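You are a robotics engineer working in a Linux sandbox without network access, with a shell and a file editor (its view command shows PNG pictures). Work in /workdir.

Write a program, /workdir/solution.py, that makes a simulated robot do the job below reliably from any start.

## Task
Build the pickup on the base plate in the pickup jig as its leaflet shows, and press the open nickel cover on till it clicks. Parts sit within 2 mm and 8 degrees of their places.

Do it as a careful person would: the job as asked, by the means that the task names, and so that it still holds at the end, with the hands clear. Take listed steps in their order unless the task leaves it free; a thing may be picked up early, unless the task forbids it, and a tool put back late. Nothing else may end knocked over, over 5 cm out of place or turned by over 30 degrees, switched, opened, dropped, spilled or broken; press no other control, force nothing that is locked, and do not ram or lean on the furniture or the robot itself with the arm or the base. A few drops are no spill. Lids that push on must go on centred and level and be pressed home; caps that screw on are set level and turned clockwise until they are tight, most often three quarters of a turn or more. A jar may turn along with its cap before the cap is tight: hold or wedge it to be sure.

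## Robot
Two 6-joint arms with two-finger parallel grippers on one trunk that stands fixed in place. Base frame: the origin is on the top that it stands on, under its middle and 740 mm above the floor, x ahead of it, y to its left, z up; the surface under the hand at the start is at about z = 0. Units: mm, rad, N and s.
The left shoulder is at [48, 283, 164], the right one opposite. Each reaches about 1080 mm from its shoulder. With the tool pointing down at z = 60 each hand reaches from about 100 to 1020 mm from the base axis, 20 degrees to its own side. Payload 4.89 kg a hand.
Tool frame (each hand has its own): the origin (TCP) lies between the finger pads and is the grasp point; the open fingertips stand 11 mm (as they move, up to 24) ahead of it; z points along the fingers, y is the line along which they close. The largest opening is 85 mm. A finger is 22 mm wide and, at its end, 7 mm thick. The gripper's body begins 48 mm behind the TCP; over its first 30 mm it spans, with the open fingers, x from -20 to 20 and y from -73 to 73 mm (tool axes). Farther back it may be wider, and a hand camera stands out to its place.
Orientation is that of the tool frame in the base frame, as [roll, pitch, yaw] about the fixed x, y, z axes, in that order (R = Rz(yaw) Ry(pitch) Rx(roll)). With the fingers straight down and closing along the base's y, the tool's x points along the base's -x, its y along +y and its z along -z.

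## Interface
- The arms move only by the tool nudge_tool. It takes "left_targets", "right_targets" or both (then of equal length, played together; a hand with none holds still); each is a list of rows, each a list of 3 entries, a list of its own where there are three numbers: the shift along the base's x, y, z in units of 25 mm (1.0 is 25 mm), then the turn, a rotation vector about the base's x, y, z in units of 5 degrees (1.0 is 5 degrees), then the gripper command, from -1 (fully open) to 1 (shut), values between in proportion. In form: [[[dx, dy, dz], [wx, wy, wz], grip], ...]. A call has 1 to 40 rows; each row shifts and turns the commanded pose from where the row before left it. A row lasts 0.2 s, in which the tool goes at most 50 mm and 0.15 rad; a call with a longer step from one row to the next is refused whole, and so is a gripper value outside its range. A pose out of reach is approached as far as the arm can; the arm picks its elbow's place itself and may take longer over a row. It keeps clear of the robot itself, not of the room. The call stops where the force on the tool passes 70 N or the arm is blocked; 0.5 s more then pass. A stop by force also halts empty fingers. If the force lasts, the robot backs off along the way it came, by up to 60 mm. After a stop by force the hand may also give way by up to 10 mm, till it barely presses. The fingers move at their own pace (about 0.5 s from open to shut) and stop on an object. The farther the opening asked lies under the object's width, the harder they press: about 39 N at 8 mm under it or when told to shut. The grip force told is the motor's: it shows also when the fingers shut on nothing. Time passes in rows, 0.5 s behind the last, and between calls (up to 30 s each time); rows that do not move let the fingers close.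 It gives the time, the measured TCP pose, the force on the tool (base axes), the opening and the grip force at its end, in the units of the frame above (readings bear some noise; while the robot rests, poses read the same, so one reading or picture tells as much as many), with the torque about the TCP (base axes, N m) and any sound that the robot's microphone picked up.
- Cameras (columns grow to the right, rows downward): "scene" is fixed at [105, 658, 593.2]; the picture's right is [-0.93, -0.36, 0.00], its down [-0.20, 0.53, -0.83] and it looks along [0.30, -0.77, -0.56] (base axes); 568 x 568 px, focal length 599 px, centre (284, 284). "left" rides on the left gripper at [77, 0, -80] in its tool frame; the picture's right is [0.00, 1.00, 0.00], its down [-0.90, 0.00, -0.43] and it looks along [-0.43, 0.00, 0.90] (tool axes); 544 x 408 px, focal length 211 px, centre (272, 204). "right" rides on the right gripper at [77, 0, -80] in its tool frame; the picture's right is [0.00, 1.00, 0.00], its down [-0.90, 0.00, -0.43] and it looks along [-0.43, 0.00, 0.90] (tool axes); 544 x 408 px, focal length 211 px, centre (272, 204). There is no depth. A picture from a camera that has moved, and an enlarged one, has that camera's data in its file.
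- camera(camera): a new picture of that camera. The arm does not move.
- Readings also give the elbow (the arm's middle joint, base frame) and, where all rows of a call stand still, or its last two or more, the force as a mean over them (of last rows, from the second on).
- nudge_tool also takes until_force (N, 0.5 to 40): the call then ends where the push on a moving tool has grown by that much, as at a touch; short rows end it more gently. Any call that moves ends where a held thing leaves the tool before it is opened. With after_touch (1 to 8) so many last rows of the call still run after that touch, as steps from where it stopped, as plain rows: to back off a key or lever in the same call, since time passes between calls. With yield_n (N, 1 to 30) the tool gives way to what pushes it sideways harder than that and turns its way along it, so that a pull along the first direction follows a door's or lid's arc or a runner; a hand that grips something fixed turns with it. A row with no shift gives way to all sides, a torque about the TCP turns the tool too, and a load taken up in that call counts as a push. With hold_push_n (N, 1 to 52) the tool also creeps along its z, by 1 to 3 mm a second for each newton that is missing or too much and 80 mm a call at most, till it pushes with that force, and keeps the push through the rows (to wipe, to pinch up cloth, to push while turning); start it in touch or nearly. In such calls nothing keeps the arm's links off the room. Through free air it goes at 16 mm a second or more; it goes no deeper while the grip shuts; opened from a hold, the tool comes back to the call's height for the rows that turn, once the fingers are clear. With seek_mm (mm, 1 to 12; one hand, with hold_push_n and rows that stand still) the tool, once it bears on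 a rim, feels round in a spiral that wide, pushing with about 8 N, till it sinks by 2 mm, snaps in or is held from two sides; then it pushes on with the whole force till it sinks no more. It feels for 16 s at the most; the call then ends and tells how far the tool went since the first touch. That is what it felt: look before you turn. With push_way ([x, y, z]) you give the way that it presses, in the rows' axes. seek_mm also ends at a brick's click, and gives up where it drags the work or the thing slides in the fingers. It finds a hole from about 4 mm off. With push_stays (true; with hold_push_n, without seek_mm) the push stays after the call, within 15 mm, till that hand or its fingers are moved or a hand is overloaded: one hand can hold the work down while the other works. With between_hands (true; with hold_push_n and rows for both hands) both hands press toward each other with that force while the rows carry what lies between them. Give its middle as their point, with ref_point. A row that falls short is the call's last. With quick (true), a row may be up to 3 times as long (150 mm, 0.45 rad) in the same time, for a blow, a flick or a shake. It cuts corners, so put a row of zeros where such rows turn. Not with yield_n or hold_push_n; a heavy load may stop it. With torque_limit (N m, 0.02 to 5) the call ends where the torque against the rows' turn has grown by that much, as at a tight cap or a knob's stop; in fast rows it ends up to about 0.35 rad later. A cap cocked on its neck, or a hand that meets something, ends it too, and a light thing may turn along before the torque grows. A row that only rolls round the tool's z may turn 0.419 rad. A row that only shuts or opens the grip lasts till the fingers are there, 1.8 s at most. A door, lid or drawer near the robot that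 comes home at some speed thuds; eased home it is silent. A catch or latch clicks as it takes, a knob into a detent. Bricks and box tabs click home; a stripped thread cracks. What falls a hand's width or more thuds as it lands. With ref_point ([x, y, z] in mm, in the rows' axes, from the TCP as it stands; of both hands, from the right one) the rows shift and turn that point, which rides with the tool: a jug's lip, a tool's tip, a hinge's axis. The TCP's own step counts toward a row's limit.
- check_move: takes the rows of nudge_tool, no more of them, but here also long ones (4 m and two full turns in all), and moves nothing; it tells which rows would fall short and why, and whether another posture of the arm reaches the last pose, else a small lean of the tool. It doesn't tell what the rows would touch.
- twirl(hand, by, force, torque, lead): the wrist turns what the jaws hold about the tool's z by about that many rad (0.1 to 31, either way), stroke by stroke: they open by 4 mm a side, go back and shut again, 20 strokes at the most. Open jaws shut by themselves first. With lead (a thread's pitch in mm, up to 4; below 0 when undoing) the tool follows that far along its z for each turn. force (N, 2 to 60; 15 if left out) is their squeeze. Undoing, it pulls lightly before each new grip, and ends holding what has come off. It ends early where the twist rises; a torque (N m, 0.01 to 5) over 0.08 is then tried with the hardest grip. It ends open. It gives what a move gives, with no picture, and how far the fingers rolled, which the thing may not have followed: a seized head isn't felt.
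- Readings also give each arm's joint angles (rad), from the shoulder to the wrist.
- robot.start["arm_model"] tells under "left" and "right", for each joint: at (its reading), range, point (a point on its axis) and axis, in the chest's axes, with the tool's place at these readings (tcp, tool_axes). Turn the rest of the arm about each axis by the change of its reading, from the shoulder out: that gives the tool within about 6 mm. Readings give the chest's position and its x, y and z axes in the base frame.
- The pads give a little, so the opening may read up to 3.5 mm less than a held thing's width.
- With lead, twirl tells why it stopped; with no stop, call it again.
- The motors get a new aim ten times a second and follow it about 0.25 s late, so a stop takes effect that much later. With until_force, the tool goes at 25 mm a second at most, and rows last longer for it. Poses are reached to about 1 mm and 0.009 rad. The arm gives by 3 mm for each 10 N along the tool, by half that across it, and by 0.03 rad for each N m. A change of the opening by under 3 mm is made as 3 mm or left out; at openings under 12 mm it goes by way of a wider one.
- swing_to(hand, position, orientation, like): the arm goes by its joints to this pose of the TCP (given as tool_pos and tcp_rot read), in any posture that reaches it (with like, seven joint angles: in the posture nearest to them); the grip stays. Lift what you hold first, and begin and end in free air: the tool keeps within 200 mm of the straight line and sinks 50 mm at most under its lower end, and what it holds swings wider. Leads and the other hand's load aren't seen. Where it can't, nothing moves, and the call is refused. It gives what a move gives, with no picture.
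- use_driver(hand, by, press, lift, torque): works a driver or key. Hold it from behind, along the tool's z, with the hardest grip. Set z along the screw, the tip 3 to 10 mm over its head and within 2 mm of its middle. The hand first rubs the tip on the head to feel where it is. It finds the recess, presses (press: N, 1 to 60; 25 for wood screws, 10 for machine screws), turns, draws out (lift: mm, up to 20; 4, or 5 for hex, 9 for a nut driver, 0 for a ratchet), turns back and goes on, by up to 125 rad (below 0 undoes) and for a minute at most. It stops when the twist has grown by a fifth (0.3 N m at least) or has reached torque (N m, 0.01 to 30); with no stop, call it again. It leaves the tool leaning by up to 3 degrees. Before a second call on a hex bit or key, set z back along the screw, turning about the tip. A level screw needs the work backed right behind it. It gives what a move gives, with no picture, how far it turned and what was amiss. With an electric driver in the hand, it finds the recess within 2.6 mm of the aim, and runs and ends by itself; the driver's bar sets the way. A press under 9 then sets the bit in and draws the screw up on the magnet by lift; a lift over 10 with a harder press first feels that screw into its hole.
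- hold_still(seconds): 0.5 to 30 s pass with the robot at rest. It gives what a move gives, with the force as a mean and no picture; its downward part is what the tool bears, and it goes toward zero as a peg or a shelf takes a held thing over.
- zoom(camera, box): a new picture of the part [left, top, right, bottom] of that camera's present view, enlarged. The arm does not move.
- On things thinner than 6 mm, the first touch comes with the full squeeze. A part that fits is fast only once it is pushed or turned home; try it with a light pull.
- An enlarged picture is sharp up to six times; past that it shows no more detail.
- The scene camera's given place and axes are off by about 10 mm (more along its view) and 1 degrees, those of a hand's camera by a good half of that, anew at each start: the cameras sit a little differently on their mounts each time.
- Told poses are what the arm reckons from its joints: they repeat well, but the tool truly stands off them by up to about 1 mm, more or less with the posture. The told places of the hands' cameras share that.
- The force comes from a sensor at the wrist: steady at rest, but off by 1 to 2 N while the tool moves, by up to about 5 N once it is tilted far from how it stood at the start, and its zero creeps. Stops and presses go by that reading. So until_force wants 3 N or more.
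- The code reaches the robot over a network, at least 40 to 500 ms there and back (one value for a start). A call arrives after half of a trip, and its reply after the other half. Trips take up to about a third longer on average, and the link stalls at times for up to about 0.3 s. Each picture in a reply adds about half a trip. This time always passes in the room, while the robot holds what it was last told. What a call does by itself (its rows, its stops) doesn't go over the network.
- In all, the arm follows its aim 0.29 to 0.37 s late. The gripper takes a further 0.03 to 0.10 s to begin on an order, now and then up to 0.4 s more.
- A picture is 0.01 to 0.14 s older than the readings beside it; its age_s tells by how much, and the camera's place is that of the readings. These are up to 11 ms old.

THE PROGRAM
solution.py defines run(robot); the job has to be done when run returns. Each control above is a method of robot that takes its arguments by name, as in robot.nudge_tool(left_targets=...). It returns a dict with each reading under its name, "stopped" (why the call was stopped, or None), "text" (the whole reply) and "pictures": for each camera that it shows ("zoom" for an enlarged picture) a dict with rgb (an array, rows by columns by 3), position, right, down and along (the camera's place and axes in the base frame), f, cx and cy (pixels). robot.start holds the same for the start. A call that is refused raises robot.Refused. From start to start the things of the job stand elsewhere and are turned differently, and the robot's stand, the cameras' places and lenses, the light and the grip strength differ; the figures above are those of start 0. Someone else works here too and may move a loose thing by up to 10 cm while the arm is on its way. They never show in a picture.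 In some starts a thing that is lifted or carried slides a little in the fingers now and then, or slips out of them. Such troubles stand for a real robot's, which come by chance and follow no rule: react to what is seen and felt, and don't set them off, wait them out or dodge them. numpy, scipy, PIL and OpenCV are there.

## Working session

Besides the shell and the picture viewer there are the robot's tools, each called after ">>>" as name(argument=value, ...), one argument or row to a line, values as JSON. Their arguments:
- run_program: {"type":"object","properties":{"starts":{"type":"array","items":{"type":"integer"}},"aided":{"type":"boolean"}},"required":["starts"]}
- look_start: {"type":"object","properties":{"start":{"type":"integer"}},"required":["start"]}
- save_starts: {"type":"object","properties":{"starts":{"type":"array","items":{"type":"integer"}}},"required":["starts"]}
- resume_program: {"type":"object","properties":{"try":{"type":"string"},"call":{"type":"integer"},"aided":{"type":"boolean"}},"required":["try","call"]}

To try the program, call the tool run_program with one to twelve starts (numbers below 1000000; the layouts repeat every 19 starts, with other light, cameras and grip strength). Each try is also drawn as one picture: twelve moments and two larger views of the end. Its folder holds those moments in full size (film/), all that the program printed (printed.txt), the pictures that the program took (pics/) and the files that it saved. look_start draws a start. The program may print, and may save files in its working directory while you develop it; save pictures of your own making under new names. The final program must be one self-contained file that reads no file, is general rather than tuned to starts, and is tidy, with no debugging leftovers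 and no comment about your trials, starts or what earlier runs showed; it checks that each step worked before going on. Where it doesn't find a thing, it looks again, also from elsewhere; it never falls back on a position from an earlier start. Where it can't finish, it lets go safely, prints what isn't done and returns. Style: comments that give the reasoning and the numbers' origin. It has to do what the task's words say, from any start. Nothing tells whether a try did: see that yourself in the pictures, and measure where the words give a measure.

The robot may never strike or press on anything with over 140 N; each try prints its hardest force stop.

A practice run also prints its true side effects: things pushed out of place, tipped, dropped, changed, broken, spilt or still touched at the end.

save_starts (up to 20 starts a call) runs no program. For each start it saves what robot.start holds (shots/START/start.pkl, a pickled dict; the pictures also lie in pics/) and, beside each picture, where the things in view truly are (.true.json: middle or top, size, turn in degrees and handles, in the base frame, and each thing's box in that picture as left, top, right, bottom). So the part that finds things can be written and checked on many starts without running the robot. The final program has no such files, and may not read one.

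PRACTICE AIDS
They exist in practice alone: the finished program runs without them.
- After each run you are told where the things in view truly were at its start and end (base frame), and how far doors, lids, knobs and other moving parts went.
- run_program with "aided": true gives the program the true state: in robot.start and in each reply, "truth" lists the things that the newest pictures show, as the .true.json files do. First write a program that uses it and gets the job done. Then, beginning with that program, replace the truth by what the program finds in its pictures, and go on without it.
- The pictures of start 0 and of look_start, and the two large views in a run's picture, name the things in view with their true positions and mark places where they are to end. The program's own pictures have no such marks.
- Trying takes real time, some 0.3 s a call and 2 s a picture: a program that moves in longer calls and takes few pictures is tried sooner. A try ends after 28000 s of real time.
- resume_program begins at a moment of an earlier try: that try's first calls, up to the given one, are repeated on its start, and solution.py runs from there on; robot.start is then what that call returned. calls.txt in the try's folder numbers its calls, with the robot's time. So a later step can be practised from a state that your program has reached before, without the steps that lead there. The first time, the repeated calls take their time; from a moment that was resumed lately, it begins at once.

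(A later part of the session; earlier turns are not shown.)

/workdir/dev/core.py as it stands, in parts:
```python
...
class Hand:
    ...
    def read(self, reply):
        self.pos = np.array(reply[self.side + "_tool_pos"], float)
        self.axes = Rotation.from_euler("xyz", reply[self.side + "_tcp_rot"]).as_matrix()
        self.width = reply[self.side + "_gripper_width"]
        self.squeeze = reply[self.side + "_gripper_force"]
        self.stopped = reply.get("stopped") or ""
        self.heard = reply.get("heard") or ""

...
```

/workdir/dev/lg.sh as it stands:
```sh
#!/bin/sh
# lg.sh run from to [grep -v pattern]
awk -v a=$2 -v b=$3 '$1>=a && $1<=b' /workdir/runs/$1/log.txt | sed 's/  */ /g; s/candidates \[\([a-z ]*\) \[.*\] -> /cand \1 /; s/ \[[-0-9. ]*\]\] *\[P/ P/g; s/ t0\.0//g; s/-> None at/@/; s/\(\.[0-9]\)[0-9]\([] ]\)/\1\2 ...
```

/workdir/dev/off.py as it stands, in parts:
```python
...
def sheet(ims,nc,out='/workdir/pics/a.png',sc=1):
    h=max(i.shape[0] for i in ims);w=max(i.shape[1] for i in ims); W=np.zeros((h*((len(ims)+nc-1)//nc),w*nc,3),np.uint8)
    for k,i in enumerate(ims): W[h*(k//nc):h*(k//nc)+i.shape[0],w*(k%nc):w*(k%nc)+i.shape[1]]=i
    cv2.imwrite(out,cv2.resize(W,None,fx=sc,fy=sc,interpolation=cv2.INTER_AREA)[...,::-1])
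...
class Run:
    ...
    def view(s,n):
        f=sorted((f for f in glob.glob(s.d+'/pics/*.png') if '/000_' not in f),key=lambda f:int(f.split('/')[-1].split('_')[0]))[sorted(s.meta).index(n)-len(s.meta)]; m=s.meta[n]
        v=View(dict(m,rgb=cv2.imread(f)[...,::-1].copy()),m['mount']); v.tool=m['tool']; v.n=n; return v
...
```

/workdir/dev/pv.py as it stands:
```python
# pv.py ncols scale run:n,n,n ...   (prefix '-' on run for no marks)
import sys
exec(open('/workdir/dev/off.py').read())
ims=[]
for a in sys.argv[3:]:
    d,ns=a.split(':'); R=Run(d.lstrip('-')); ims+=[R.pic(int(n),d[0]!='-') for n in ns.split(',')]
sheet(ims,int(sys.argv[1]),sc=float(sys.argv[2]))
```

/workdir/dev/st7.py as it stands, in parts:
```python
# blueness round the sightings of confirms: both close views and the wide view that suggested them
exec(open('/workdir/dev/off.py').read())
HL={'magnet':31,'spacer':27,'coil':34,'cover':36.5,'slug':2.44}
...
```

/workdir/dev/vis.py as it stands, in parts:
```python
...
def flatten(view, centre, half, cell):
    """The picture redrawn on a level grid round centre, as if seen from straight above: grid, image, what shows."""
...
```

>>> run_program(
  starts=[138,148,149,150,151,152,153,154,155,156,157,158],
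)

```text
start 138: the program ran to its end; ended at 880 s after 481 calls; force stops 0; side effects: none; picture: runs/050_start138/film.png
truly, at the start (base frame, mm): bar magnet middle [315.0, 45.0, 16.0], turned -91.0 degrees; maple spacer middle [278.0, 50.0, 16.0], turned -90.0 degrees; maple spacer middle [354.0, 52.0, 16.0], turned -89.0 degrees; cream slug coil middle [191.0, -1.0, 6.0], turned -165.0 degrees; black screw coil middle [175.0, -70.0, 6.0], turned -73.0 degrees; pole slug middle [423.0, -10.0, 7.0], turned -131.0 degrees; pole slug middle [494.0, -139.0, 7.0], turned 163.0 degrees; open nickel cover middle [434.0, -197.0, 9.0], turned 46.0 degrees; pickup leaflet middle [623.0, 19.0, 133.0], turned -91.0 degrees; brass tuner washer middle [400.0, 240.0, 15.0], turned -90.0 degrees; brass tuner washer middle [400.0, 280.0, 15.0], turned -90.0 degrees; brass tuner washer middle [400.0, 320.0, 15.0], turned -90.0 degrees; white bone nut middle [465.0, 375.0, 5.0], turned -90.0 degrees; brass tuner washer middle [400.0, 360.0, 15.0], turned -90.0 degrees; tuner leaflet middle [629.0, 510.0, 133.0], turned -90.0 degrees; ukulele tuner middle [319.0, 218.0, 21.0], turned -90.0 degrees
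truly, at the end (base frame, mm): bar magnet middle [335.0, -102.0, 28.0], turned 90.0 degrees; maple spacer middle [323.0, -102.0, 28.0], turned 91.0 degrees; maple spacer middle [348.0, -101.0, 28.0], turned 91.0 degrees; cream slug coil middle [326.0, -102.0, 35.0], turned -91.0 degrees; black screw coil middle [345.0, -102.0, 35.0], turned -90.0 degrees; pole slug middle [326.0, -117.0, 38.0], turned -143.0 degrees; pole slug middle [326.0, -96.0, 38.0], turned -142.0 degrees; pole slug middle [326.0, -77.0, 38.0], turned -68.0 degrees; pole slug middle [326.0, -87.0, 38.0], turned -170.0 degrees; pole slug middle [326.0, -126.0, 38.0], turned 76.0 degrees; pole slug middle [326.0, -106.0, 38.0], turned 163.0 degrees; open nickel cover middle [335.0, -101.0, 35.0], turned 90.0 degrees; pickup base plate middle [341.0, -114.0, 24.0], turned -90.0 degrees; pickup leaflet middle [623.0, 19.0, 133.0], turned -91.0 degrees; ukulele tuner middle [319.0, 218.0, 21.0], turned -90.0 degrees; tuner nut middle [250.0, 218.0, 3.0], turned -90.0 degrees
 calls 481 t 880.2 retries 0

start 148: the program ran to its end; ended at 794 s after 548 calls; force stops 0; side effects: none; picture: runs/050_start148/film.png
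truly, at the start (base frame, mm): bar magnet middle [322.0, 155.0, 16.0], turned -90.0 degrees; maple spacer middle [278.0, 150.0, 16.0], turned -90.0 degrees; maple spacer middle [362.0, 150.0, 16.0], turned -90.0 degrees; cream slug coil middle [405.0, 27.0, 6.0], turned -83.0 degrees; black screw coil middle [328.0, -263.0, 6.0], turned 146.0 degrees; pole slug middle [259.0, -114.0, 7.0], turned -82.0 degrees; pole slug middle [269.0, -76.0, 7.0], turned -82.0 degrees; pole slug middle [275.0, 34.0, 7.0], turned 26.0 degrees; pole slug middle [233.0, 62.0, 7.0], turned 19.0 degrees; open nickel cover middle [449.0, -63.0, 9.0], turned 41.0 degrees; pickup leaflet middle [624.0, -86.0, 133.0], turned -91.0 degrees; brass tuner washer middle [400.0, 340.0, 15.0], turned -90.0 degrees; brass tuner washer middle [400.0, 380.0, 15.0], turned -90.0 degrees; brass tuner washer middle [400.0, 420.0, 15.0], turned -90.0 degrees; white bone nut middle [465.0, 475.0, 5.0], turned -90.0 degrees; brass tuner washer middle [400.0, 460.0, 15.0], turned -90.0 degrees
truly, at the end (base frame, mm): bar magnet middle [334.0, 0.0, 28.0], turned -91.0 degrees; maple spacer middle [322.0, -1.0, 28.0], turned 89.0 degrees; maple spacer middle [347.0, -1.0, 28.0], turned -91.0 degrees; cream slug coil middle [325.0, -1.0, 35.0], turned -90.0 degrees; black screw coil middle [344.0, 0.0, 35.0], turned 90.0 degrees; pole slug middle [325.0, -6.0, 38.0], turned 90.0 degrees; pole slug middle [325.0, -27.0, 38.0], turned -75.0 degrees; pole slug middle [325.0, 14.0, 38.0], turned -106.0 degrees; pole slug middle [325.0, -16.0, 38.0], turned 27.0 degrees; pole slug middle [325.0, 4.0, 38.0], turned 138.0 degrees; pole slug middle [325.0, 24.0, 38.0], turned 6.0 degrees; open nickel cover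 middle [334.0, -1.0, 35.0], turned 90.0 degrees; pickup base plate middle [340.0, -14.0, 24.0], turned -90.0 degrees; pickup leaflet middle [624.0, -86.0, 133.0], turned -91.0 degrees; ukulele tuner middle [319.0, 318.0, 21.0], turned -90.0 degrees; tuner nut middle [250.0, 318.0, 3.0], turned -90.0 degrees
 calls 548 t 793.8 retries 0

start 149: the program ran to its end; ended at 695 s after 479 calls; force stops 0; side effects: none; picture: runs/050_start149/film.png
truly, at the start (base frame, mm): bar magnet middle [322.0, 155.0, 16.0], turned -86.0 degrees; maple spacer middle [278.0, 150.0, 16.0], turned -90.0 degrees; maple spacer middle [362.0, 150.0, 16.0], turned -90.0 degrees; cream slug coil middle [233.0, 83.0, 6.0], turned 91.0 degrees; black screw coil middle [216.0, -101.0, 6.0], turned 44.0 degrees; pole slug middle [439.0, 172.0, 7.0], turned 179.0 degrees; open nickel cover middle [438.0, 58.0, 9.0], turned 171.0 degrees; pickup leaflet middle [629.0, 0.0, 133.0], turned -90.0 degrees; tuner leaflet middle [629.0, 610.0, 133.0], turned -90.0 degrees; white bone nut middle [465.0, 475.0, 5.0], turned -90.0 degrees; brass tuner washer middle [400.0, 420.0, 15.0], turned -90.0 degrees; brass tuner washer middle [400.0, 380.0, 15.0], turned -90.0 degrees; brass tuner washer middle [400.0, 460.0, 15.0], turned -90.0 degrees; pickup base plate middle [341.0, -13.0, 24.0], turned -90.0 degrees; brass tuner washer middle [400.0, 340.0, 15.0], turned -90.0 degrees; cracked bridge middle [355.0, -350.0, 8.0], turned -90.0 degrees
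truly, at the end (base frame, mm): bar magnet middle [337.0, -1.0, 28.0], turned -90.0 degrees; maple spacer middle [323.0, -1.0, 28.0], turned 91.0 degrees; maple spacer middle [348.0, -1.0, 28.0], turned -90.0 degrees; cream slug coil middle [327.0, -1.0, 35.0], turned 90.0 degrees; black screw coil middle [345.0, -1.0, 35.0], turned 90.0 degrees; pole slug middle [327.0, 4.0, 38.0], turned -15.0 degrees; pole slug middle [327.0, -27.0, 38.0], turned 178.0 degrees; pole slug middle [327.0, 13.0, 38.0], turned 13.0 degrees; pole slug middle [327.0, -17.0, 38.0], turned -99.0 degrees; pole slug middle [327.0, 23.0, 38.0], turned 75.0 degrees; pole slug middle [327.0, -7.0, 38.0], turned -138.0 degrees; open nickel cover middle [335.0, -1.0, 35.0], turned 90.0 degrees; pickup base plate middle [341.0, -14.0, 24.0], turned -90.0 degrees; pickup leaflet middle [629.0, 0.0, 133.0], turned -90.0 degrees; ukulele tuner middle [319.0, 318.0, 21.0], turned -90.0 degrees; tuner nut middle [250.0, 318.0, 3.0], turned -90.0 degrees
 calls 479 t 695.0 retries 0

start 150: the program ran to its end; ended at 1197 s after 753 calls; force stops 0; side effects: none; picture: runs/050_start150/film.png
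truly, at the start (base frame, mm): bar magnet middle [260.0, 104.0, 16.0], turned -90.0 degrees; maple spacer middle [229.0, 100.0, 16.0], turned -89.0 degrees; maple spacer middle [312.0, 100.0, 16.0], turned -90.0 degrees; cream slug coil middle [382.0, 25.0, 6.0], turned 91.0 degrees; black screw coil middle [397.0, -122.0, 6.0], turned -66.0 degrees; pole slug middle [264.0, 46.0, 7.0], turned -127.0 degrees; pole slug middle [221.0, -14.0, 7.0], turned -160.0 degrees; pole slug middle [410.0, -57.0, 7.0], turned -130.0 degrees; pole slug middle [419.0, -35.0, 7.0], turned 166.0 degrees; pole slug middle [327.0, -141.0, 7.0], turned -28.0 degrees; open nickel cover middle [144.0, 23.0, 9.0], turned 62.0 degrees; pickup leaflet middle [568.0, -47.0, 133.0], turned -88.0 degrees; brass tuner washer middle [350.0, 290.0, 15.0], turned -90.0 degrees; brass tuner washer middle [350.0, 330.0, 15.0], turned -90.0 degrees; brass tuner washer middle [350.0, 370.0, 15.0], turned -90.0 degrees; white bone nut middle [415.0, 425.0, 5.0], turned -90.0 degrees
truly, at the end (base frame, mm): bar magnet middle [286.0, -50.0, 28.0], turned 90.0 degrees; maple spacer middle [272.0, -51.0, 28.0], turned 90.0 degrees; maple spacer middle [298.0, -50.0, 28.0], turned 89.0 degrees; cream slug coil middle [276.0, -50.0, 35.0], turned 90.0 degrees; black screw coil middle [295.0, -50.0, 35.0], turned -90.0 degrees; pole slug middle [276.0, -76.0, 38.0], turned -113.0 degrees; pole slug middle [276.0, -26.0, 38.0], turned -161.0 degrees; pole slug middle [276.0, -36.0, 38.0], turned -161.0 degrees; pole slug middle [276.0, -66.0, 38.0], turned -114.0 degrees; pole slug middle [276.0, -56.0, 38.0], turned 166.0 degrees; pole slug middle [276.0, -46.0, 38.0], turned -15.0 degrees; open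 nickel cover middle [285.0, -50.0, 35.0], turned 90.0 degrees; pickup base plate middle [291.0, -63.0, 24.0], turned -90.0 degrees; pickup leaflet middle [568.0, -47.0, 133.0], turned -88.0 degrees; ukulele tuner middle [269.0, 268.0, 21.0], turned -90.0 degrees; tuner nut middle [200.0, 268.0, 3.0], turned -90.0 degrees
 calls 753 t 1196.9 retries 4

start 151: the program ran to its end; ended at 1275 s after 794 calls; force stops 0; side effects: none; picture: runs/050_start151/film.png
truly, at the start (base frame, mm): bar magnet middle [327.0, 48.0, 16.0], turned -79.0 degrees; maple spacer middle [279.0, 52.0, 16.0], turned -89.0 degrees; maple spacer middle [362.0, 50.0, 16.0], turned -90.0 degrees; cream slug coil middle [478.0, -15.0, 6.0], turned -151.0 degrees; black screw coil middle [241.0, -98.0, 6.0], turned 21.0 degrees; pole slug middle [419.0, -102.0, 7.0], turned 160.0 degrees; pole slug middle [400.0, -211.0, 7.0], turned -148.0 degrees; open nickel cover middle [488.0, -145.0, 9.0], turned -78.0 degrees; brass tuner washer middle [400.0, 240.0, 15.0], turned -90.0 degrees; brass tuner washer middle [400.0, 280.0, 15.0], turned -90.0 degrees; brass tuner washer middle [400.0, 320.0, 15.0], turned -90.0 degrees; white bone nut middle [465.0, 375.0, 5.0], turned -90.0 degrees; brass tuner washer middle [400.0, 360.0, 15.0], turned -90.0 degrees; pickup leaflet middle [629.0, -100.0, 133.0], turned -90.0 degrees; ukulele tuner middle [319.0, 218.0, 21.0], turned -90.0 degrees; ukulele tuner middle [319.0, 268.0, 21.0], turned -90.0 degrees
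truly, at the end (base frame, mm): bar magnet middle [337.0, -101.0, 28.0], turned -89.0 degrees; maple spacer middle [349.0, -101.0, 28.0], turned -90.0 degrees; maple spacer middle [323.0, -101.0, 28.0], turned -90.0 degrees; cream slug coil middle [327.0, -101.0, 35.0], turned -90.0 degrees; black screw coil middle [345.0, -101.0, 35.0], turned 90.0 degrees; pole slug middle [326.0, -86.0, 38.0], turned -110.0 degrees; pole slug middle [327.0, -116.0, 38.0], turned 161.0 degrees; pole slug middle [327.0, -96.0, 38.0], turned -74.0 degrees; pole slug middle [326.0, -126.0, 38.0], turned 15.0 degrees; pole slug middle [327.0, -76.0, 38.0], turned 105.0 degrees; pole slug middle [327.0, -106.0, 38.0], turned -94.0 degrees; open nickel cover middle [336.0, -101.0, 35.0], turned -90.0 degrees; pickup base plate middle [341.0, -114.0, 24.0], turned -90.0 degrees; pickup leaflet middle [629.0, -100.0, 133.0], turned -90.0 degrees; ukulele tuner middle [319.0, 218.0, 21.0], turned -90.0 degrees; tuner nut middle [250.0, 218.0, 3.0], turned -90.0 degrees
 calls 794 t 1274.5 retries 2

start 152: the program ran to its end; ended at 740 s after 522 calls; force stops 0; side effects: none; picture: runs/050_start152/film.png
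truly, at the start (base frame, mm): bar magnet middle [306.0, 158.0, 16.0], turned -92.0 degrees; maple spacer middle [278.0, 150.0, 16.0], turned -90.0 degrees; maple spacer middle [362.0, 150.0, 16.0], turned -90.0 degrees; cream slug coil middle [454.0, -200.0, 6.0], turned -1.0 degrees; black screw coil middle [205.0, -15.0, 6.0], turned -102.0 degrees; pole slug middle [307.0, 235.0, 7.0], turned 97.0 degrees; pole slug middle [506.0, -127.0, 7.0], turned -170.0 degrees; pole slug middle [439.0, -125.0, 7.0], turned 94.0 degrees; open nickel cover middle [457.0, -32.0, 9.0], turned 16.0 degrees; pickup leaflet middle [629.0, 0.0, 133.0], turned -90.0 degrees; resonator leaflet middle [629.0, -600.0, 133.0], turned -90.0 degrees; brass tuner washer middle [400.0, 340.0, 15.0], turned -90.0 degrees; brass tuner washer middle [400.0, 380.0, 15.0], turned -90.0 degrees; brass tuner washer middle [400.0, 420.0, 15.0], turned -90.0 degrees; white bone nut middle [465.0, 475.0, 5.0], turned -90.0 degrees; brass tuner washer middle [400.0, 460.0, 15.0], turned -90.0 degrees
truly, at the end (base frame, mm): bar magnet middle [335.0, 0.0, 28.0], turned 90.0 degrees; maple spacer middle [323.0, -1.0, 28.0], turned 91.0 degrees; maple spacer middle [348.0, -1.0, 28.0], turned -90.0 degrees; cream slug coil middle [326.0, -1.0, 35.0], turned -90.0 degrees; black screw coil middle [344.0, -1.0, 35.0], turned -90.0 degrees; pole slug middle [326.0, -6.0, 38.0], turned -125.0 degrees; pole slug middle [326.0, 14.0, 38.0], turned 98.0 degrees; pole slug middle [325.0, -26.0, 38.0], turned 142.0 degrees; pole slug middle [326.0, 24.0, 38.0], turned 48.0 degrees; pole slug middle [326.0, 4.0, 38.0], turned -155.0 degrees; pole slug middle [326.0, -16.0, 38.0], turned 94.0 degrees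; open nickel cover middle [335.0, -1.0, 35.0], turned 90.0 degrees; pickup base plate middle [341.0, -13.0, 24.0], turned -90.0 degrees; pickup leaflet middle [629.0, 0.0, 133.0], turned -90.0 degrees; ukulele tuner middle [319.0, 318.0, 21.0], turned -90.0 degrees; tuner nut middle [250.0, 318.0, 3.0], turned -90.0 degrees
 calls 522 t 740.0 retries 0

start 153: the program ran to its end; ended at 1053 s after 725 calls; force stops 1, the hardest at 70 N; side effects: none; picture: runs/050_start153/film.png
truly, at the start (base frame, mm): bar magnet middle [329.0, 648.0, 16.0], turned -97.0 degrees; maple spacer middle [278.0, 650.0, 16.0], turned -90.0 degrees; maple spacer middle [362.0, 650.0, 16.0], turned -90.0 degrees; cream slug coil middle [296.0, 742.0, 6.0], turned -109.0 degrees; black screw coil middle [236.0, 492.0, 6.0], turned 24.0 degrees; open nickel cover middle [401.0, 746.0, 9.0], turned -169.0 degrees; brass thumb screw middle [320.0, 53.0, 62.0], turned -90.0 degrees; cover plate middle [320.0, -20.0, 66.0], turned -90.0 degrees; new bridge middle [320.0, -20.0, 58.0], turned -90.0 degrees; brass thumb screw middle [320.0, -93.0, 62.0], turned -90.0 degrees; resonator ukulele middle [320.0, -177.0, 39.0], turned -90.0 degrees; tuner nut middle [250.0, 918.0, 3.0], turned -90.0 degrees; tuner nut middle [250.0, 968.0, 3.0], turned -90.0 degrees; tuner nut middle [250.0, 868.0, 3.0], turned -90.0 degrees; ukulele tuner middle [319.0, 918.0, 21.0], turned -90.0 degrees; ukulele tuner middle [319.0, 968.0, 21.0], turned -90.0 degrees
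truly, at the end (base frame, mm): bar magnet middle [336.0, 500.0, 28.0], turned -89.0 degrees; maple spacer middle [348.0, 501.0, 28.0], turned -90.0 degrees; maple spacer middle [323.0, 501.0, 28.0], turned -90.0 degrees; cream slug coil middle [327.0, 500.0, 35.0], turned -91.0 degrees; black screw coil middle [345.0, 500.0, 35.0], turned 90.0 degrees; pole slug middle [327.0, 505.0, 38.0], turned -157.0 degrees; pole slug middle [327.0, 525.0, 38.0], turned 111.0 degrees; pole slug middle [326.0, 475.0, 38.0], turned 149.0 degrees; pole slug middle [326.0, 495.0, 38.0], turned 176.0 degrees; pole slug middle [327.0, 515.0, 38.0], turned 16.0 degrees; pole slug middle [326.0, 485.0, 38.0], turned 161.0 degrees; open nickel cover middle [336.0, 500.0, 35.0], turned -90.0 degrees; pickup base plate middle [341.0, 487.0, 24.0], turned -90.0 degrees; pickup leaflet middle [621.0, 516.0, 133.0], turned -89.0 degrees; ukulele tuner middle [319.0, 818.0, 21.0], turned -90.0 degrees; tuner nut middle [250.0, 818.0, 3.0], turned -90.0 degrees
 calls 725 t 1052.9 retries 2

start 154: the program ran to its end; ended at 801 s after 496 calls; force stops 0; side effects: none; picture: runs/050_start154/film.png
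truly, at the start (base frame, mm): bar magnet middle [327.0, 156.0, 16.0], turned -91.0 degrees; maple spacer middle [282.0, 151.0, 16.0], turned -91.0 degrees; maple spacer middle [362.0, 150.0, 16.0], turned -90.0 degrees; cream slug coil middle [200.0, -128.0, 6.0], turned 24.0 degrees; black screw coil middle [178.0, -225.0, 6.0], turned -91.0 degrees; pole slug middle [474.0, -76.0, 7.0], turned 27.0 degrees; pole slug middle [438.0, -60.0, 7.0], turned 34.0 degrees; open nickel cover middle [460.0, -135.0, 9.0], turned 89.0 degrees; pickup leaflet middle [614.0, 61.0, 133.0], turned -86.0 degrees; brass tuner washer middle [400.0, 340.0, 15.0], turned -90.0 degrees; brass tuner washer middle [400.0, 380.0, 15.0], turned -90.0 degrees; brass tuner washer middle [400.0, 420.0, 15.0], turned -90.0 degrees; ukulele tuner middle [319.0, 318.0, 21.0], turned -90.0 degrees; white bone nut middle [465.0, 475.0, 5.0], turned -90.0 degrees; brass tuner washer middle [400.0, 460.0, 15.0], turned -90.0 degrees; ukulele tuner middle [319.0, 368.0, 21.0], turned -90.0 degrees
truly, at the end (base frame, mm): bar magnet middle [337.0, -1.0, 28.0], turned 89.0 degrees; maple spacer middle [349.0, -2.0, 28.0], turned -91.0 degrees; maple spacer middle [325.0, -2.0, 28.0], turned -92.0 degrees; cream slug coil middle [327.0, -1.0, 35.0], turned 90.0 degrees; black screw coil middle [345.0, -2.0, 35.0], turned -90.0 degrees; pole slug middle [327.0, 4.0, 38.0], turned 26.0 degrees; pole slug middle [327.0, -16.0, 38.0], turned 21.0 degrees; pole slug middle [327.0, 23.0, 38.0], turned -54.0 degrees; pole slug middle [327.0, -6.0, 38.0], turned 156.0 degrees; pole slug middle [327.0, -27.0, 38.0], turned 105.0 degrees; pole slug middle [327.0, 14.0, 38.0], turned 34.0 degrees; open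 nickel cover middle [335.0, -1.0, 35.0], turned 90.0 degrees; pickup base plate middle [341.0, -14.0, 24.0], turned -90.0 degrees; pickup leaflet middle [614.0, 61.0, 133.0], turned -86.0 degrees; ukulele tuner middle [319.0, 318.0, 21.0], turned -90.0 degrees; tuner nut middle [250.0, 318.0, 3.0], turned -90.0 degrees
 calls 496 t 801.3 retries 2

start 155: the program ran to its end; ended at 645 s after 475 calls; force stops 0; side effects: none; picture: runs/050_start155/film.png
truly, at the start (base frame, mm): bar magnet middle [279.0, 205.0, 16.0], turned -90.0 degrees; maple spacer middle [228.0, 200.0, 16.0], turned -90.0 degrees; maple spacer middle [312.0, 200.0, 16.0], turned -90.0 degrees; cream slug coil middle [426.0, 158.0, 6.0], turned 102.0 degrees; pole slug middle [371.0, 150.0, 7.0], turned -53.0 degrees; pole slug middle [371.0, -91.0, 7.0], turned -105.0 degrees; pole slug middle [336.0, -192.0, 7.0], turned 148.0 degrees; pole slug middle [408.0, 103.0, 7.0], turned 62.0 degrees; pole slug middle [332.0, -218.0, 7.0], turned -146.0 degrees; pole slug middle [258.0, -195.0, 7.0], turned -166.0 degrees; pickup leaflet middle [578.0, 84.0, 133.0], turned -91.0 degrees; resonator leaflet middle [579.0, -550.0, 133.0], turned -90.0 degrees; cracked bridge middle [305.0, -300.0, 8.0], turned -90.0 degrees; brass thumb screw middle [270.0, -397.0, 62.0], turned -90.0 degrees; brass tuner washer middle [350.0, 390.0, 15.0], turned -90.0 degrees; cover plate middle [270.0, -470.0, 66.0], turned -90.0 degrees
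truly, at the end (base frame, mm): bar magnet middle [286.0, 49.0, 28.0], turned -89.0 degrees; maple spacer middle [299.0, 50.0, 28.0], turned -89.0 degrees; maple spacer middle [273.0, 50.0, 28.0], turned -90.0 degrees; cream slug coil middle [276.0, 50.0, 35.0], turned 90.0 degrees; black screw coil middle [295.0, 49.0, 35.0], turned -90.0 degrees; pole slug middle [276.0, 34.0, 38.0], turned -49.0 degrees; pole slug middle [277.0, 24.0, 38.0], turned -105.0 degrees; pole slug middle [276.0, 44.0, 38.0], turned 104.0 degrees; pole slug middle [276.0, 64.0, 38.0], turned 63.0 degrees; pole slug middle [277.0, 54.0, 38.0], turned -132.0 degrees; pole slug middle [276.0, 74.0, 38.0], turned -153.0 degrees; open nickel cover middle [285.0, 50.0, 35.0], turned 90.0 degrees; pickup base plate middle [291.0, 37.0, 24.0], turned -90.0 degrees; pickup leaflet middle [578.0, 84.0, 133.0], turned -91.0 degrees; ukulele tuner middle [269.0, 368.0, 21.0], turned -90.0 degrees; tuner nut middle [200.0, 368.0, 3.0], turned -90.0 degrees
 calls 475 t 645.3 retries 0

start 156: the program ran to its end; ended at 712 s after 519 calls; force stops 0; side effects: none; picture: runs/050_start156/film.png
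truly, at the start (base frame, mm): bar magnet middle [320.0, 250.0, 16.0], turned -90.0 degrees; maple spacer middle [278.0, 250.0, 16.0], turned -90.0 degrees; maple spacer middle [360.0, 249.0, 16.0], turned -86.0 degrees; cream slug coil middle [414.0, -42.0, 6.0], turned -130.0 degrees; black screw coil middle [208.0, -7.0, 6.0], turned 85.0 degrees; pole slug middle [432.0, 11.0, 7.0], turned -99.0 degrees; open nickel cover middle [451.0, 147.0, 9.0], turned 107.0 degrees; pickup leaflet middle [623.0, 120.0, 133.0], turned -91.0 degrees; resonator leaflet middle [629.0, -500.0, 133.0], turned -90.0 degrees; brass tuner washer middle [400.0, 440.0, 15.0], turned -90.0 degrees; brass tuner washer middle [400.0, 480.0, 15.0], turned -90.0 degrees; brass thumb screw middle [320.0, -347.0, 62.0], turned -90.0 degrees; cracked bridge middle [355.0, -250.0, 8.0], turned -90.0 degrees; brass tuner washer middle [400.0, 520.0, 15.0], turned -90.0 degrees; white bone nut middle [465.0, 575.0, 5.0], turned -90.0 degrees; cover plate middle [320.0, -420.0, 66.0], turned -90.0 degrees
truly, at the end (base frame, mm): bar magnet middle [336.0, 101.0, 28.0], turned 89.0 degrees; maple spacer middle [349.0, 102.0, 28.0], turned -90.0 degrees; maple spacer middle [325.0, 101.0, 28.0], turned -89.0 degrees; cream slug coil middle [327.0, 101.0, 35.0], turned -90.0 degrees; black screw coil middle [345.0, 102.0, 35.0], turned 90.0 degrees; pole slug middle [327.0, 87.0, 38.0], turned -163.0 degrees; pole slug middle [327.0, 126.0, 38.0], turned 79.0 degrees; pole slug middle [327.0, 76.0, 38.0], turned -136.0 degrees; pole slug middle [326.0, 106.0, 38.0], turned -101.0 degrees; pole slug middle [327.0, 97.0, 38.0], turned -179.0 degrees; pole slug middle [327.0, 117.0, 38.0],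 turned 131.0 degrees; open nickel cover middle [335.0, 101.0, 35.0], turned 90.0 degrees; pickup base plate middle [341.0, 88.0, 24.0], turned -90.0 degrees; pickup leaflet middle [623.0, 120.0, 133.0], turned -91.0 degrees; ukulele tuner middle [319.0, 418.0, 21.0], turned -90.0 degrees; tuner nut middle [250.0, 418.0, 3.0], turned -90.0 degrees
 calls 519 t 712.4 retries 0

start 157: the program ran to its end; ended at 685 s after 517 calls; force stops 0; side effects: none; picture: runs/050_start157/film.png
truly, at the start (base frame, mm): bar magnet middle [315.0, 45.0, 16.0], turned -91.0 degrees; maple spacer middle [278.0, 50.0, 16.0], turned -90.0 degrees; maple spacer middle [354.0, 52.0, 16.0], turned -89.0 degrees; cream slug coil middle [191.0, -1.0, 6.0], turned -165.0 degrees; black screw coil middle [175.0, -70.0, 6.0], turned -73.0 degrees; pole slug middle [423.0, -10.0, 7.0], turned -131.0 degrees; pole slug middle [494.0, -139.0, 7.0], turned 163.0 degrees; open nickel cover middle [434.0, -197.0, 9.0], turned 46.0 degrees; pickup leaflet middle [623.0, 19.0, 133.0], turned -91.0 degrees; brass tuner washer middle [400.0, 240.0, 15.0], turned -90.0 degrees; brass tuner washer middle [400.0, 280.0, 15.0], turned -90.0 degrees; brass tuner washer middle [400.0, 320.0, 15.0], turned -90.0 degrees; white bone nut middle [465.0, 375.0, 5.0], turned -90.0 degrees; pickup base plate middle [341.0, -113.0, 24.0], turned -90.0 degrees; cracked bridge middle [355.0, -450.0, 8.0], turned -90.0 degrees; brass tuner washer middle [400.0, 360.0, 15.0], turned -90.0 degrees
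truly, at the end (base frame, mm): bar magnet middle [335.0, -100.0, 28.0], turned 91.0 degrees; maple spacer middle [322.0, -100.0, 28.0], turned 91.0 degrees; maple spacer middle [347.0, -101.0, 28.0], turned 91.0 degrees; cream slug coil middle [326.0, -100.0, 35.0], turned -90.0 degrees; black screw coil middle [345.0, -100.0, 35.0], turned -90.0 degrees; pole slug middle [326.0, -125.0, 38.0], turned -143.0 degrees; pole slug middle [326.0, -94.0, 38.0], turned -138.0 degrees; pole slug middle [326.0, -75.0, 38.0], turned -66.0 degrees; pole slug middle [326.0, -104.0, 38.0], turned -165.0 degrees; pole slug middle [326.0, -115.0, 38.0], turned 74.0 degrees; pole slug middle [326.0, -84.0, 38.0], turned 165.0 degrees; open nickel cover middle [335.0, -100.0, 35.0], turned 90.0 degrees; pickup base plate middle [341.0, -113.0, 24.0], turned -90.0 degrees; pickup leaflet middle [623.0, 19.0, 133.0], turned -91.0 degrees; ukulele tuner middle [319.0, 218.0, 21.0], turned -90.0 degrees; tuner nut middle [250.0, 218.0, 3.0], turned -90.0 degrees
 calls 517 t 684.9 retries 0

start 158: the program ran to its end; ended at 969 s after 606 calls; force stops 0; side effects: none; picture: runs/050_start158/film.png
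truly, at the start (base frame, mm): bar magnet middle [325.0, 153.0, 16.0], turned -90.0 degrees; maple spacer middle [284.0, 150.0, 16.0], turned -91.0 degrees; maple spacer middle [362.0, 150.0, 16.0], turned -90.0 degrees; cream slug coil middle [227.0, 54.0, 6.0], turned -55.0 degrees; black screw coil middle [450.0, -4.0, 6.0], turned 78.0 degrees; pole slug middle [379.0, 214.0, 7.0], turned 15.0 degrees; pole slug middle [498.0, -109.0, 7.0], turned -84.0 degrees; open nickel cover middle [416.0, -229.0, 9.0], turned 80.0 degrees; pickup leaflet middle [629.0, 0.0, 133.0], turned -90.0 degrees; brass tuner washer middle [400.0, 340.0, 15.0], turned -90.0 degrees; brass tuner washer middle [400.0, 380.0, 15.0], turned -90.0 degrees; brass tuner washer middle [400.0, 420.0, 15.0], turned -90.0 degrees; pickup base plate middle [341.0, -13.0, 24.0], turned -90.0 degrees; white bone nut middle [465.0, 475.0, 5.0], turned -90.0 degrees; cracked bridge middle [355.0, -350.0, 8.0], turned -90.0 degrees; ukulele tuner middle [319.0, 318.0, 21.0], turned -90.0 degrees
truly, at the end (base frame, mm): bar magnet middle [334.0, -1.0, 28.0], turned 89.0 degrees; maple spacer middle [347.0, 0.0, 28.0], turned -89.0 degrees; maple spacer middle [322.0, -1.0, 28.0], turned -90.0 degrees; cream slug coil middle [326.0, -1.0, 35.0], turned -90.0 degrees; black screw coil middle [345.0, 0.0, 35.0], turned 90.0 degrees; pole slug middle [326.0, -6.0, 38.0], turned 8.0 degrees; pole slug middle [326.0, 4.0, 38.0], turned -167.0 degrees; pole slug middle [326.0, 14.0, 38.0], turned 86.0 degrees; pole slug middle [326.0, -16.0, 38.0], turned -29.0 degrees; pole slug middle [326.0, -26.0, 38.0], turned -75.0 degrees; pole slug middle [326.0, 24.0, 38.0], turned 48.0 degrees; open nickel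 cover middle [335.0, -1.0, 35.0], turned 90.0 degrees; pickup base plate middle [341.0, -14.0, 24.0], turned -90.0 degrees; pickup leaflet middle [629.0, 0.0, 133.0], turned -90.0 degrees; ukulele tuner middle [319.0, 318.0, 21.0], turned -90.0 degrees; tuner nut middle [250.0, 318.0, 3.0], turned -90.0 degrees
 calls 606 t 968.6 retries 4
```

```bash
cd /workdir; python dev/sm.py 050 1100; grep -n "!!" runs/050_start153/log.txt | cut -c1-260
```

```text
050_start138:  || cover: 458 insertF; || : 481 END t=880  ;
050_start148:  || slug(5): 380 check_holdF; 380 park; 391 seatedF; || : 548 END t=793  ;
050_start149:  || : 479 END t=695  ;
050_start150:  || magnet: 77 X put 'part slipped out of fingers'); 82 seatedF; 133 park; 145 seatedF; || slug(-25): 348 X grasp 'part slipped out of fingers'); 354 seatedF; || slug(5): 473 X put 'part slipped out of fingers'); 478 seatedF; || slug(25): 579 turn tumbled slug P(341.1 40.2 2.8 y-81.2 t0.0; 620 seatedF; 626 turn tumbled slug P(136.1 -90.1 2.8 y8.5 t0.0; 647 seatedF; || cover: 698 check_holdF; 698 park; 708 seatedF; || : 753 END t=1196  ;
050_start151:  || slug(-15): 294 X put 'part slipped out of fingers'); 299 seatedF; || slug(-5): 353 X put 'part slipped out of fingers'); 358 seatedF; 364 turn tumbled slug P(400.5 -223.4 2.9 y7.7 t0.0; 405 seatedF; 411 turn tumbled slug P(176.7 -98.8 2.9 y11.9 t0.0; 432 seatedF; || slug(15): 537 turn tumbled slug P(407.5 -69.1 2.9 y-10.3 t0.0; 578 seatedF; 588 turn tumbled slug P(176.1 -71.7 2.9 y-1.7 t0.0; 609 seatedF; || cover: 738 check_holdF; 738 park; 749 seatedF; || : 794 END t=1274  ;
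050_start152:  || magnet: 78 check_holdF; 78 park; 89 seatedF; || : 522 END t=740  ;
050_start153:  || blackcoil(9,0): 175 park; 187 seatedF; || slug(15): 455 !! None stopped in row 1 (left hand): the force on the tool passed its; 455 X grasp 'fingers did not close on slug'); 461 seatedF; 467 turn tumbled slug P(224.0 308.9 3.2 y-73.4 t0.0; 508 seatedF; 514 turn tumbled slug P(446.3 496.3 3.2 y3.1 t0.0; 535 seatedF; || slug(25): 639 park; 651 seatedF; || : 725 END t=1052  ;
050_start154:  || creamcoil(-9,0): 206 X grasp 'cream coil is no longer there'); 206 X take 'cream coil is no longer there'); 212 seatedF; || : 496 END t=801  ;
050_start155:  || : 475 END t=645  ;
050_start156:  || magnet: 78 check_holdF; 78 park; 89 seatedF; || : 519 END t=712  ;
050_start157:  || : 517 END t=684  ;
050_start158:  || blackcoil(9,0): 181 X put 'part slipped out of fingers'); 186 seatedF; 199 X grasp 'black coil is no longer there'); 199 X take 'black coil is no longer there'); 205 seatedF; 231 X put 'part slipped out of fingers'); 236 seatedF; 266 insertF; || : 606 END t=968  ;
332: 455     !! None stopped in row 1 (left hand): the force on the tool passed its limit at 70 N (the readings are from after the stop); the commanded pose is now the measured one
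544: 722   !! snap stopped in row 34 (left hand): the force on the tool changed by as much as was asked; the commanded pose now lies on the row's line, as far along as the tool got
```

```bash
cd /workdir && for s in 154 156; do echo == $s; grep -v "confirm\|candidates" runs/050_start$s/log.txt | awk '$1<260' | grep -B2 "seated \[\(spacer\|magnet\)" | grep "fit\|seated" | sed 's/  */ /g; s/ t0\.0//g' | cut -c1-130; done; cat dev/st5.py
```

```text
== 154
 93 match magnet d[0.60 0.30 0.00] s0.87 fit P(336.40 0.75 29.72 y-0.5 s0.74)
 93 seated [magnet(0, 0) V93] -> True
 125 match spacer d[0.30 -0.60 0.00] s0.99 fit P(323.29 0.21 29.72 y-0.4 s1.00)
 125 seated [spacer(-12.6, 0) V125] -> True
 156 match spacer d[-0.60 -0.30 0.00] s0.97 fit P(347.58 -0.14 29.72 y-0.2 s0.88)
 156 seated [spacer(12.6, 0) V156] -> True
 176 match plate d[0.00 0.00 0.00] s0.84 fit P(335.63 0.30 25.72 y-0.1 s0.87)
 176 match magnet d[0.00 0.60 0.00] s0.92 fit P(335.73 0.88 29.72 y-0.1 s0.93)
 176 seated [magnet(0, 0) V176 0.30] -> True
 176 match spacer d[0.30 -0.60 0.00] s0.96 fit P(323.29 -0.31 29.72 y-0.4 s0.50)
 176 seated [spacer(-12.6, 0) V176 0.30] -> True
 176 match spacer d[-0.30 -0.30 0.00] s0.99 fit P(347.77 -0.02 29.72 y-0.4 s0.97)
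 176 seated [spacer(12.6, 0) V176 0.30] -> True
 234 match plate's free half d[-0.30 0.00 0.00] s0.89 fit P(335.64 0.17 25.72 y-0.1 s0.95)
 234 match spacer d[0.30 -0.60 0.00] s0.97 fit P(323.32 -0.45 29.72 y-0.4 s0.58)
 234 seated [spacer(-12.6, 0) V234 0.30] -> True
== 156
 89 seated [magnet(0, 0) V89] -> False
 122 match magnet d[0.00 -0.30 0.00] s0.89 fit P(336.05 99.95 29.82 y-1.1 s0.68)
 122 seated [magnet(0, 0) V122] -> True
 153 match spacer d[-0.60 0.60 0.00] s0.99 fit P(323.00 101.24 29.82 y-0.3 s1.00)
 153 seated [spacer(-12.6, 0) V153] -> True
 185 match spacer d[0.00 0.00 0.00] s0.94 fit P(348.74 100.71 29.82 y0.6 s0.88)
 185 seated [spacer(12.6, 0) V185] -> True
 209 match plate d[0.30 0.00 0.00] s0.84 fit P(336.50 100.91 25.82 y-0.0 s0.95)
 209 match magnet d[-0.30 -0.30 0.00] s0.95 fit P(335.92 100.59 29.82 y-1.0 s0.54)
 209 seated [magnet(0, 0) V209 0.30] -> True
 209 match spacer d[-0.60 0.60 0.00] s0.99 fit P(323.28 101.39 29.82 y-0.2 s0.82)
 209 seated [spacer(-12.6, 0) V209 0.30] -> True
 209 match spacer d[0.00 0.00 0.00] s0.98 fit P(348.94 100.85 29.82 y0.3 s1.00)
 209 seated [spacer(12.6, 0) V209 0.30] -> True
 244 match plate's free half d[-0.30 0.00 0.00] s0.91 fit P(336.32 100.79 25.82 y-0.0 s0.91)
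 244 match spacer d[-0.60 0.60 0.00] s0.98 fit P(323.10 101.34 29.82 y-0.2 s0.83)
 244 seated [spacer(-12.6, 0) V244 0.30] -> True
import glob,re,sys,numpy as np
rows={}
for d in sorted(sum((glob.glob('/workdir/runs/%s*'%p) for p in sys.argv[1:]),[])):
    L=open(d+'/log.txt').read().split('\n')
    P=lambda l:np.array([float(x) for x in re.search(r'fit P\((\S+) (\S+) \S+ y(\S+)',l).groups()])
    for i,l in enumerate(L):
        m=re.search(r'line_up \[(spacer|magnet)\((\S+), 0\)\].* at \[(\S+) (\S+)',l)
        if not m: continue
        lo=L[i+1]; left=float(re.search(r'-> (\S+)',lo)[1])-2.5
        if 'True' not in L[i+2]: continue
        pl0=[P(x) for x in L[:i] if 'match plate' in x and 'fit' in x][-1]
        j=next(k for k in range(i,len(L)) if 'seated' in L[k])
        Q=[x for x in L[j-4:j] if 'match plate' in x and 'fit' in x]
        if 'fit' not in L[j-1] or not Q: continue
        pl,sp=P(Q[-1]),P(L[j-1]); e=sp-pl; e[0]-=float(m[2]); e[2]=(e[2]+90)%180-90
        tx=float(m[3])-pl0[0]; ty=float(m[4])-pl0[1]
        rows.setdefault(m[1]+m[2],[]).append((left,*e,tx,ty,*(pl-pl0)[:2],d[-3:]))
for k,v in rows.items():
    a=np.array([x[:-1] for x in v]); print(k,len(v),'mean',a.mean(0).round(2),'sd',a.std(0).round(2))
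    for x in sorted(v)[::-1][:7]: print('   left %.1f err %.1f %.1f %.1f tool %.1f %.1f plate moved %.1f %.1f %s'%x)
    print('   worst');
    for x in sorted(v,key=lambda x:-np.hypot(x[1],x[2]))[:6]: print('   left %.1f err %.1f %.1f %.1f tool %.1f %.1f plate moved %.1f %.1f %s'%x)
```

```bash
cd /workdir && cat dev/e_truth5.py dev/res.py; grep "inspect  *->\|> attempt\|insert\|press" runs/050_start156/log.txt | awk '$1>235' | sed 's/  */ /g' | cut -c1-60 | tr '\n' ';'; W=150 sh dev/lg.sh 050_start153 440 470
```

```text
def tell(job,tag):
    h=job.hand; out={}
    r=h.robot.camera(camera=h.side)
    for t in r.get('truth') or []:
        if t['name'] in ('bar magnet','maple spacer','cream slug coil','black screw coil','open nickel cover','pickup base plate'): out[(t['name'].split()[-2][:2],*t['centre'],t['yaw'])]=1
    print(tag,' '.join('%s(%d,%d,%d,%d)'%k for k in sorted(out) if abs(k[1]-335)<20 and abs(k[2])<20))
def exp(job):
    h=job.hand; top=np.array([334.82,-1.37,h.pos[2]]); h.aim=top.copy(); ax=h.aim_axes
    tell(job,'above')
    for d in ((0,0),(0,0),(0.6,0),(-0.6,0),(0,0.6),(0,-0.6),(0.5,0.5),(-0.5,-0.5)):
        h.move(top+[*d,0])
        ok=job.insert('cover',47.46); f=h.force
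        h.loaded=False; h.open_to(h.width+8); h.open_to(63); h.loaded=True
        h.move([*h.aim[:2],top[2]],step=2); tell(job,'%s %s %s'%(d,ok,f))
    job.held,h.loaded=None,False
# res.py run call experiment.py [todo_index] : builds solution.py that restores the job's state and runs exp(job)
import sys,pickle,subprocess
import numpy as np
run,call,exp=sys.argv[1],int(sys.argv[2]),sys.argv[3]
ev=pickle.load(open('/workdir/runs/%s/ev.pkl'%run,'rb'))
S=[e for e in ev if e[0]=='state' and e[1]<=call]
if S: st=S[-1][2]
else:
    m=[e for e in ev if e[0]=='view' and e[1]<=call][-1][2]; p=[e for e in ev if e[0]=='fit' and e[2].startswith('plate')][-1]
    st=dict(side='left',mount=list(m['mount']),plate=(list(p[3]),p[4].tolist()),coil=None,held=None,todo=list(range(3,12)),wood=[140,110,80],grip=-1,last=None,lens=211.0)
if len(sys.argv)>4: st['todo']=list(range(int(sys.argv[4]),12))
head='''
STATE=%r
def _restore(s, robot):
    st=STATE; h=Hand.__new__(Hand); h.robot,h.side=robot,st['side']; h.base=np.array([60.,420 if h.side=='left' else -420])
    h.lens=dict(rgb=np.zeros((408,544,3)),f=st['lens']); h.mount=np.array(st['mount']); h.grip=st['grip']; h.loaded=False
    h.read(robot.hold_still(seconds=0.5)); h.aim,h.aim_axes=h.pos,h.axes
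    P=lambda p: p and Pose(p[0],np.array(p[1]))
    s.hands=[h]; s.hand=h; s.plate,s.coil,s.held=P(st['plate']),P(st['coil']),P(st['held']); h.loaded=bool(s.held)
    s.last_seen=st['last'] and np.array(st['last']); s.to_do=[STEPS[i] for i in st['todo']]; s.yard=None
    s.tiles,s.guesses,s.surveys,s.insertions=[],{},0,Counter(); s.bench=s.plate.pos[2]-PLATE_TOP; s.wood=np.array(st['wood']); ST['job']=s
Job.__init__=_restore; Job.set_up=lambda s: None; _build=Job.build
'''%(eval(repr(st).replace('np.float64','float').replace('np.float32','float')),)
src=''.join(open('/workdir/dev/'+f).read() for f in ('core.py','vis.py','job.py','log.py'))+head+open(exp).read()+'\nJob.build=exp\n'
open('/workdir/solution.py','w').write(src); compile(src,'s','exec')
 251 insert [cream coil 49.27] -> True; 257 inspect -> V257; 257 > attempt [slug(0, -25.0)] t=383; 300 insert [slug 63.71] -> True; 305 inspect -> V305; 305 > attempt [slug(0, -15.0)] t=438; 330 insert [slug 62.90] -> True; 335 inspect -> V335; 335 > attempt [slug(0, -5.0)] t=472; 363 insert [slug 62.61] -> True; 368 inspect -> V368; 368 > attempt [slug(0, 5.0)] t=511; 395 insert [slug 63.29] -> True; 400 inspect -> V400; 400 > attempt [slug(0, 15.0)] t=548; 426 insert [slug 62.78] -> True; 431 inspect -> V431; 431 > attempt [slug(0, 25.0)] t=584; 473 insert [slug 63.06] -> True; 478 inspect -> V478; 478 > attempt [cover(0, 0)] t=639; 504 insert [cover 46.62] -> True; 510 inspect -> V510; 513 inspect -> V513; 513 > press [P(336.90 101.54 44.32 y0.2 t0.0 s0.94) 32] t=6; 518 press -> True; 441 confirm [slug P(352.4 297.3 14.8 y-0.0 s0.66) [332.8 356.7 365.0]] -> None m0.3 P(351.1 296.4 11.1 y-0.0 s0.38)
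 445 confirm [slug P(232.4 300.8 14.8 y-0.0 s0.64) [324.7 325.5 365.8]] -> [slug P(232.6 301.6 14.8 y-0.0 s0.86) V443 True] m0.8 P(232.4 301.7 14.1 y0
 446 > grasp [G(150,12,7) P(232.6 301.6 14.8 y-0.0 s0.86)] t=630
 449 open_to [13.8] @ [231.1 303.1 96.3] F [0.4 1.1 -1.1] w 12.8 q 0.1 
 450 match slug d[-1.3 -0.4 0.0] s0.8 fit P(231.1 301.2 14.8 y-0.0 s0.85)
 451 lower [[229.6 302.0 49.4]] -> -0.8 at [230.0 302.8 48.6] F [0.4 0.2 -0.5] w 12.8 q 0.0 
 452 match slug d[0.0 -0.3 0.0] s0.8 fit P(231.0 300.9 14.8 y-0.0 s0.92)
 454 lower [[229.4 301.8 35.4]] -> 0.4 at [229.1 301.9 35.9] F [0.5 0.5 -0.7] w 12.8 q 0.0 
 455 !! None stopped in row 1 (left hand): the force on the tool passed its limit at 70 N (the readings are from after the stop); the commanded pose i
 455 open_to [0.3] @ [229.9 301.4 35.5] F [-0.5 0.5 -0.6] w 0.0 q 34.6 STOP
 455 X grasp Lost('the fingers did not close on the slug')
 455 X take Lost('the fingers did not close on the slug')
 456 open_to [8.0] @ [229.9 301.4 35.7] F [-0.5 0.6 -1.0] w 8.0 q 0.0 
 461 match cream coil d[0.0 0.3 0.0] s0.8 fit P(326.1 499.9 41.8 y-0.7 s0.78)
 461 match slug top d[-2.2 -0.9 0.0] s0.48
 461 seated [slug(0, 15.0) V461] -> False
 461 > attempt [slug(0, 15.0)] t=655
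 463 cand slug []
 463 cand tumbled slug [[P(224.0 308.8 3.2 y-80.0 s0.76) [306.6 287.0 366.0]]]
 467 confirm [tumbled slug P(224.0 308.8 3.2 y-80.0 s0.76) [306.6 287.0 366.0]] -> [tumbled slug P(224.0 308.9 3.2 y-73.4 s0.87) V465 True] m0.7 P(223
 467 > turn_over [[tumbled slug P(224.0 308.9 3.2 y-73.4 s0.87) V465 True]] t=662
 467 > survey [] t=662
```

```bash
cd /workdir && sed -n '453,457p' runs/050_start153/calls.txt | cut -c1-250; cat runs/050_start153/printed.txt; python dev/pv.py 3 0.8 050_start153:443,445,450,452,465,467
```

```text
453 642.1 s nudge_tool
454 645.1 s nudge_tool
455 646.1 s nudge_tool
456 647.3 s nudge_tool
457 649.2 s nudge_tool
 calls 725 t 1052.9 retries 2
```

View /workdir/pics/a.png

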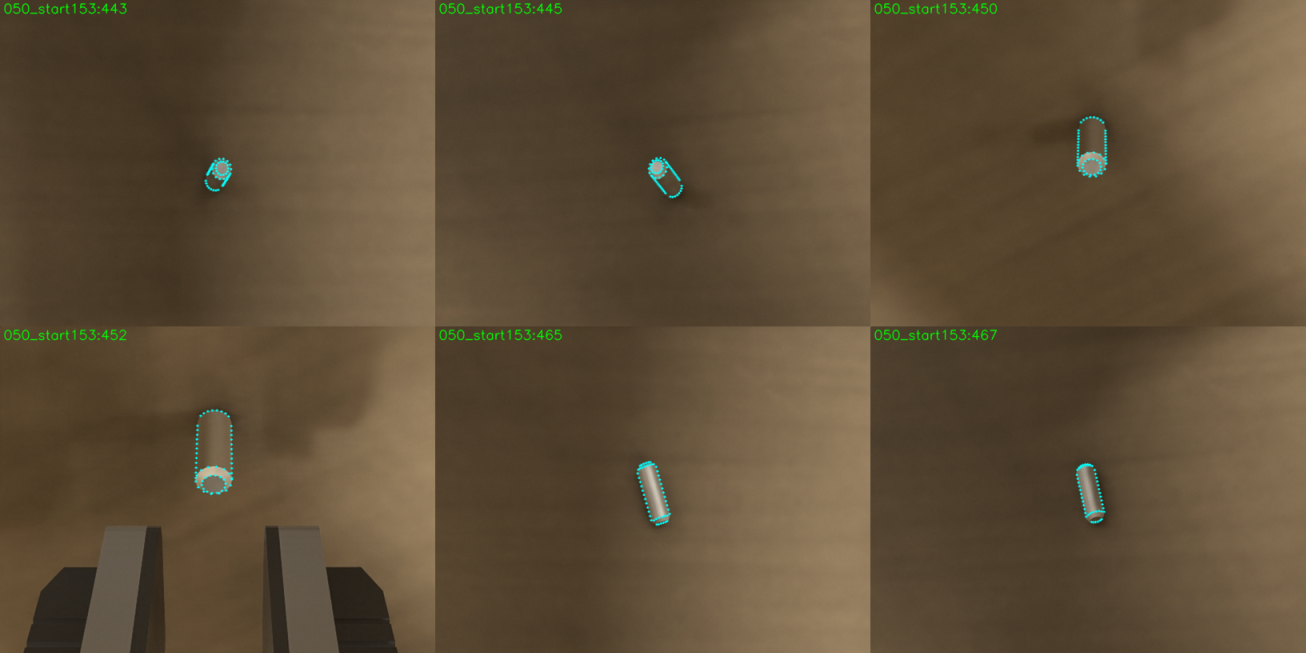

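```bash
cd /workdir && cat > dev/sp.py <<'E'
# sp.py run : the near side of the pickup, flattened at the plate's top, in each inspect view from the cream coil on
exec(open('/workdir/dev/off.py').read())
import re
R=Run(sys.argv[1]); ns=[int(re.search(r'V(\d+)',l)[1]) for l in R.log if re.search(r'inspect +-> V',l)]
st=[e for e in R.ev if e[0]=='state']
ims=[]
for n in ns[int(sys.argv[2]):]:
    s=[e for e in st if e[1]<=n][-1][2]; P=np.array([e for e in st if 4 in e[2]['todo']][-1][2]['plate'][0]); v=R.view(n)
    grid,flat,_=flatten(v,P+[-16,0,0],(8,40),0.11)
    im=np.clip((flat**2-8)*1.6,0,255).astype(np.uint8).copy()
    for u in (-20.58,-16.6): 
        r=int(round((u+16)/0.11+im.shape[0]//2)); im[r,:40]=(255,0,0); im[r,-40:]=(255,0,0)
    cv2.putText(im,'%d todo %s'%(n,s['todo'][:1]),(4,14),0,.5,(0,255,0),1); ims.append(im)
sheet(ims,2)
E
python dev/sp.py 050_start156 3
```

```text
(no output)
```

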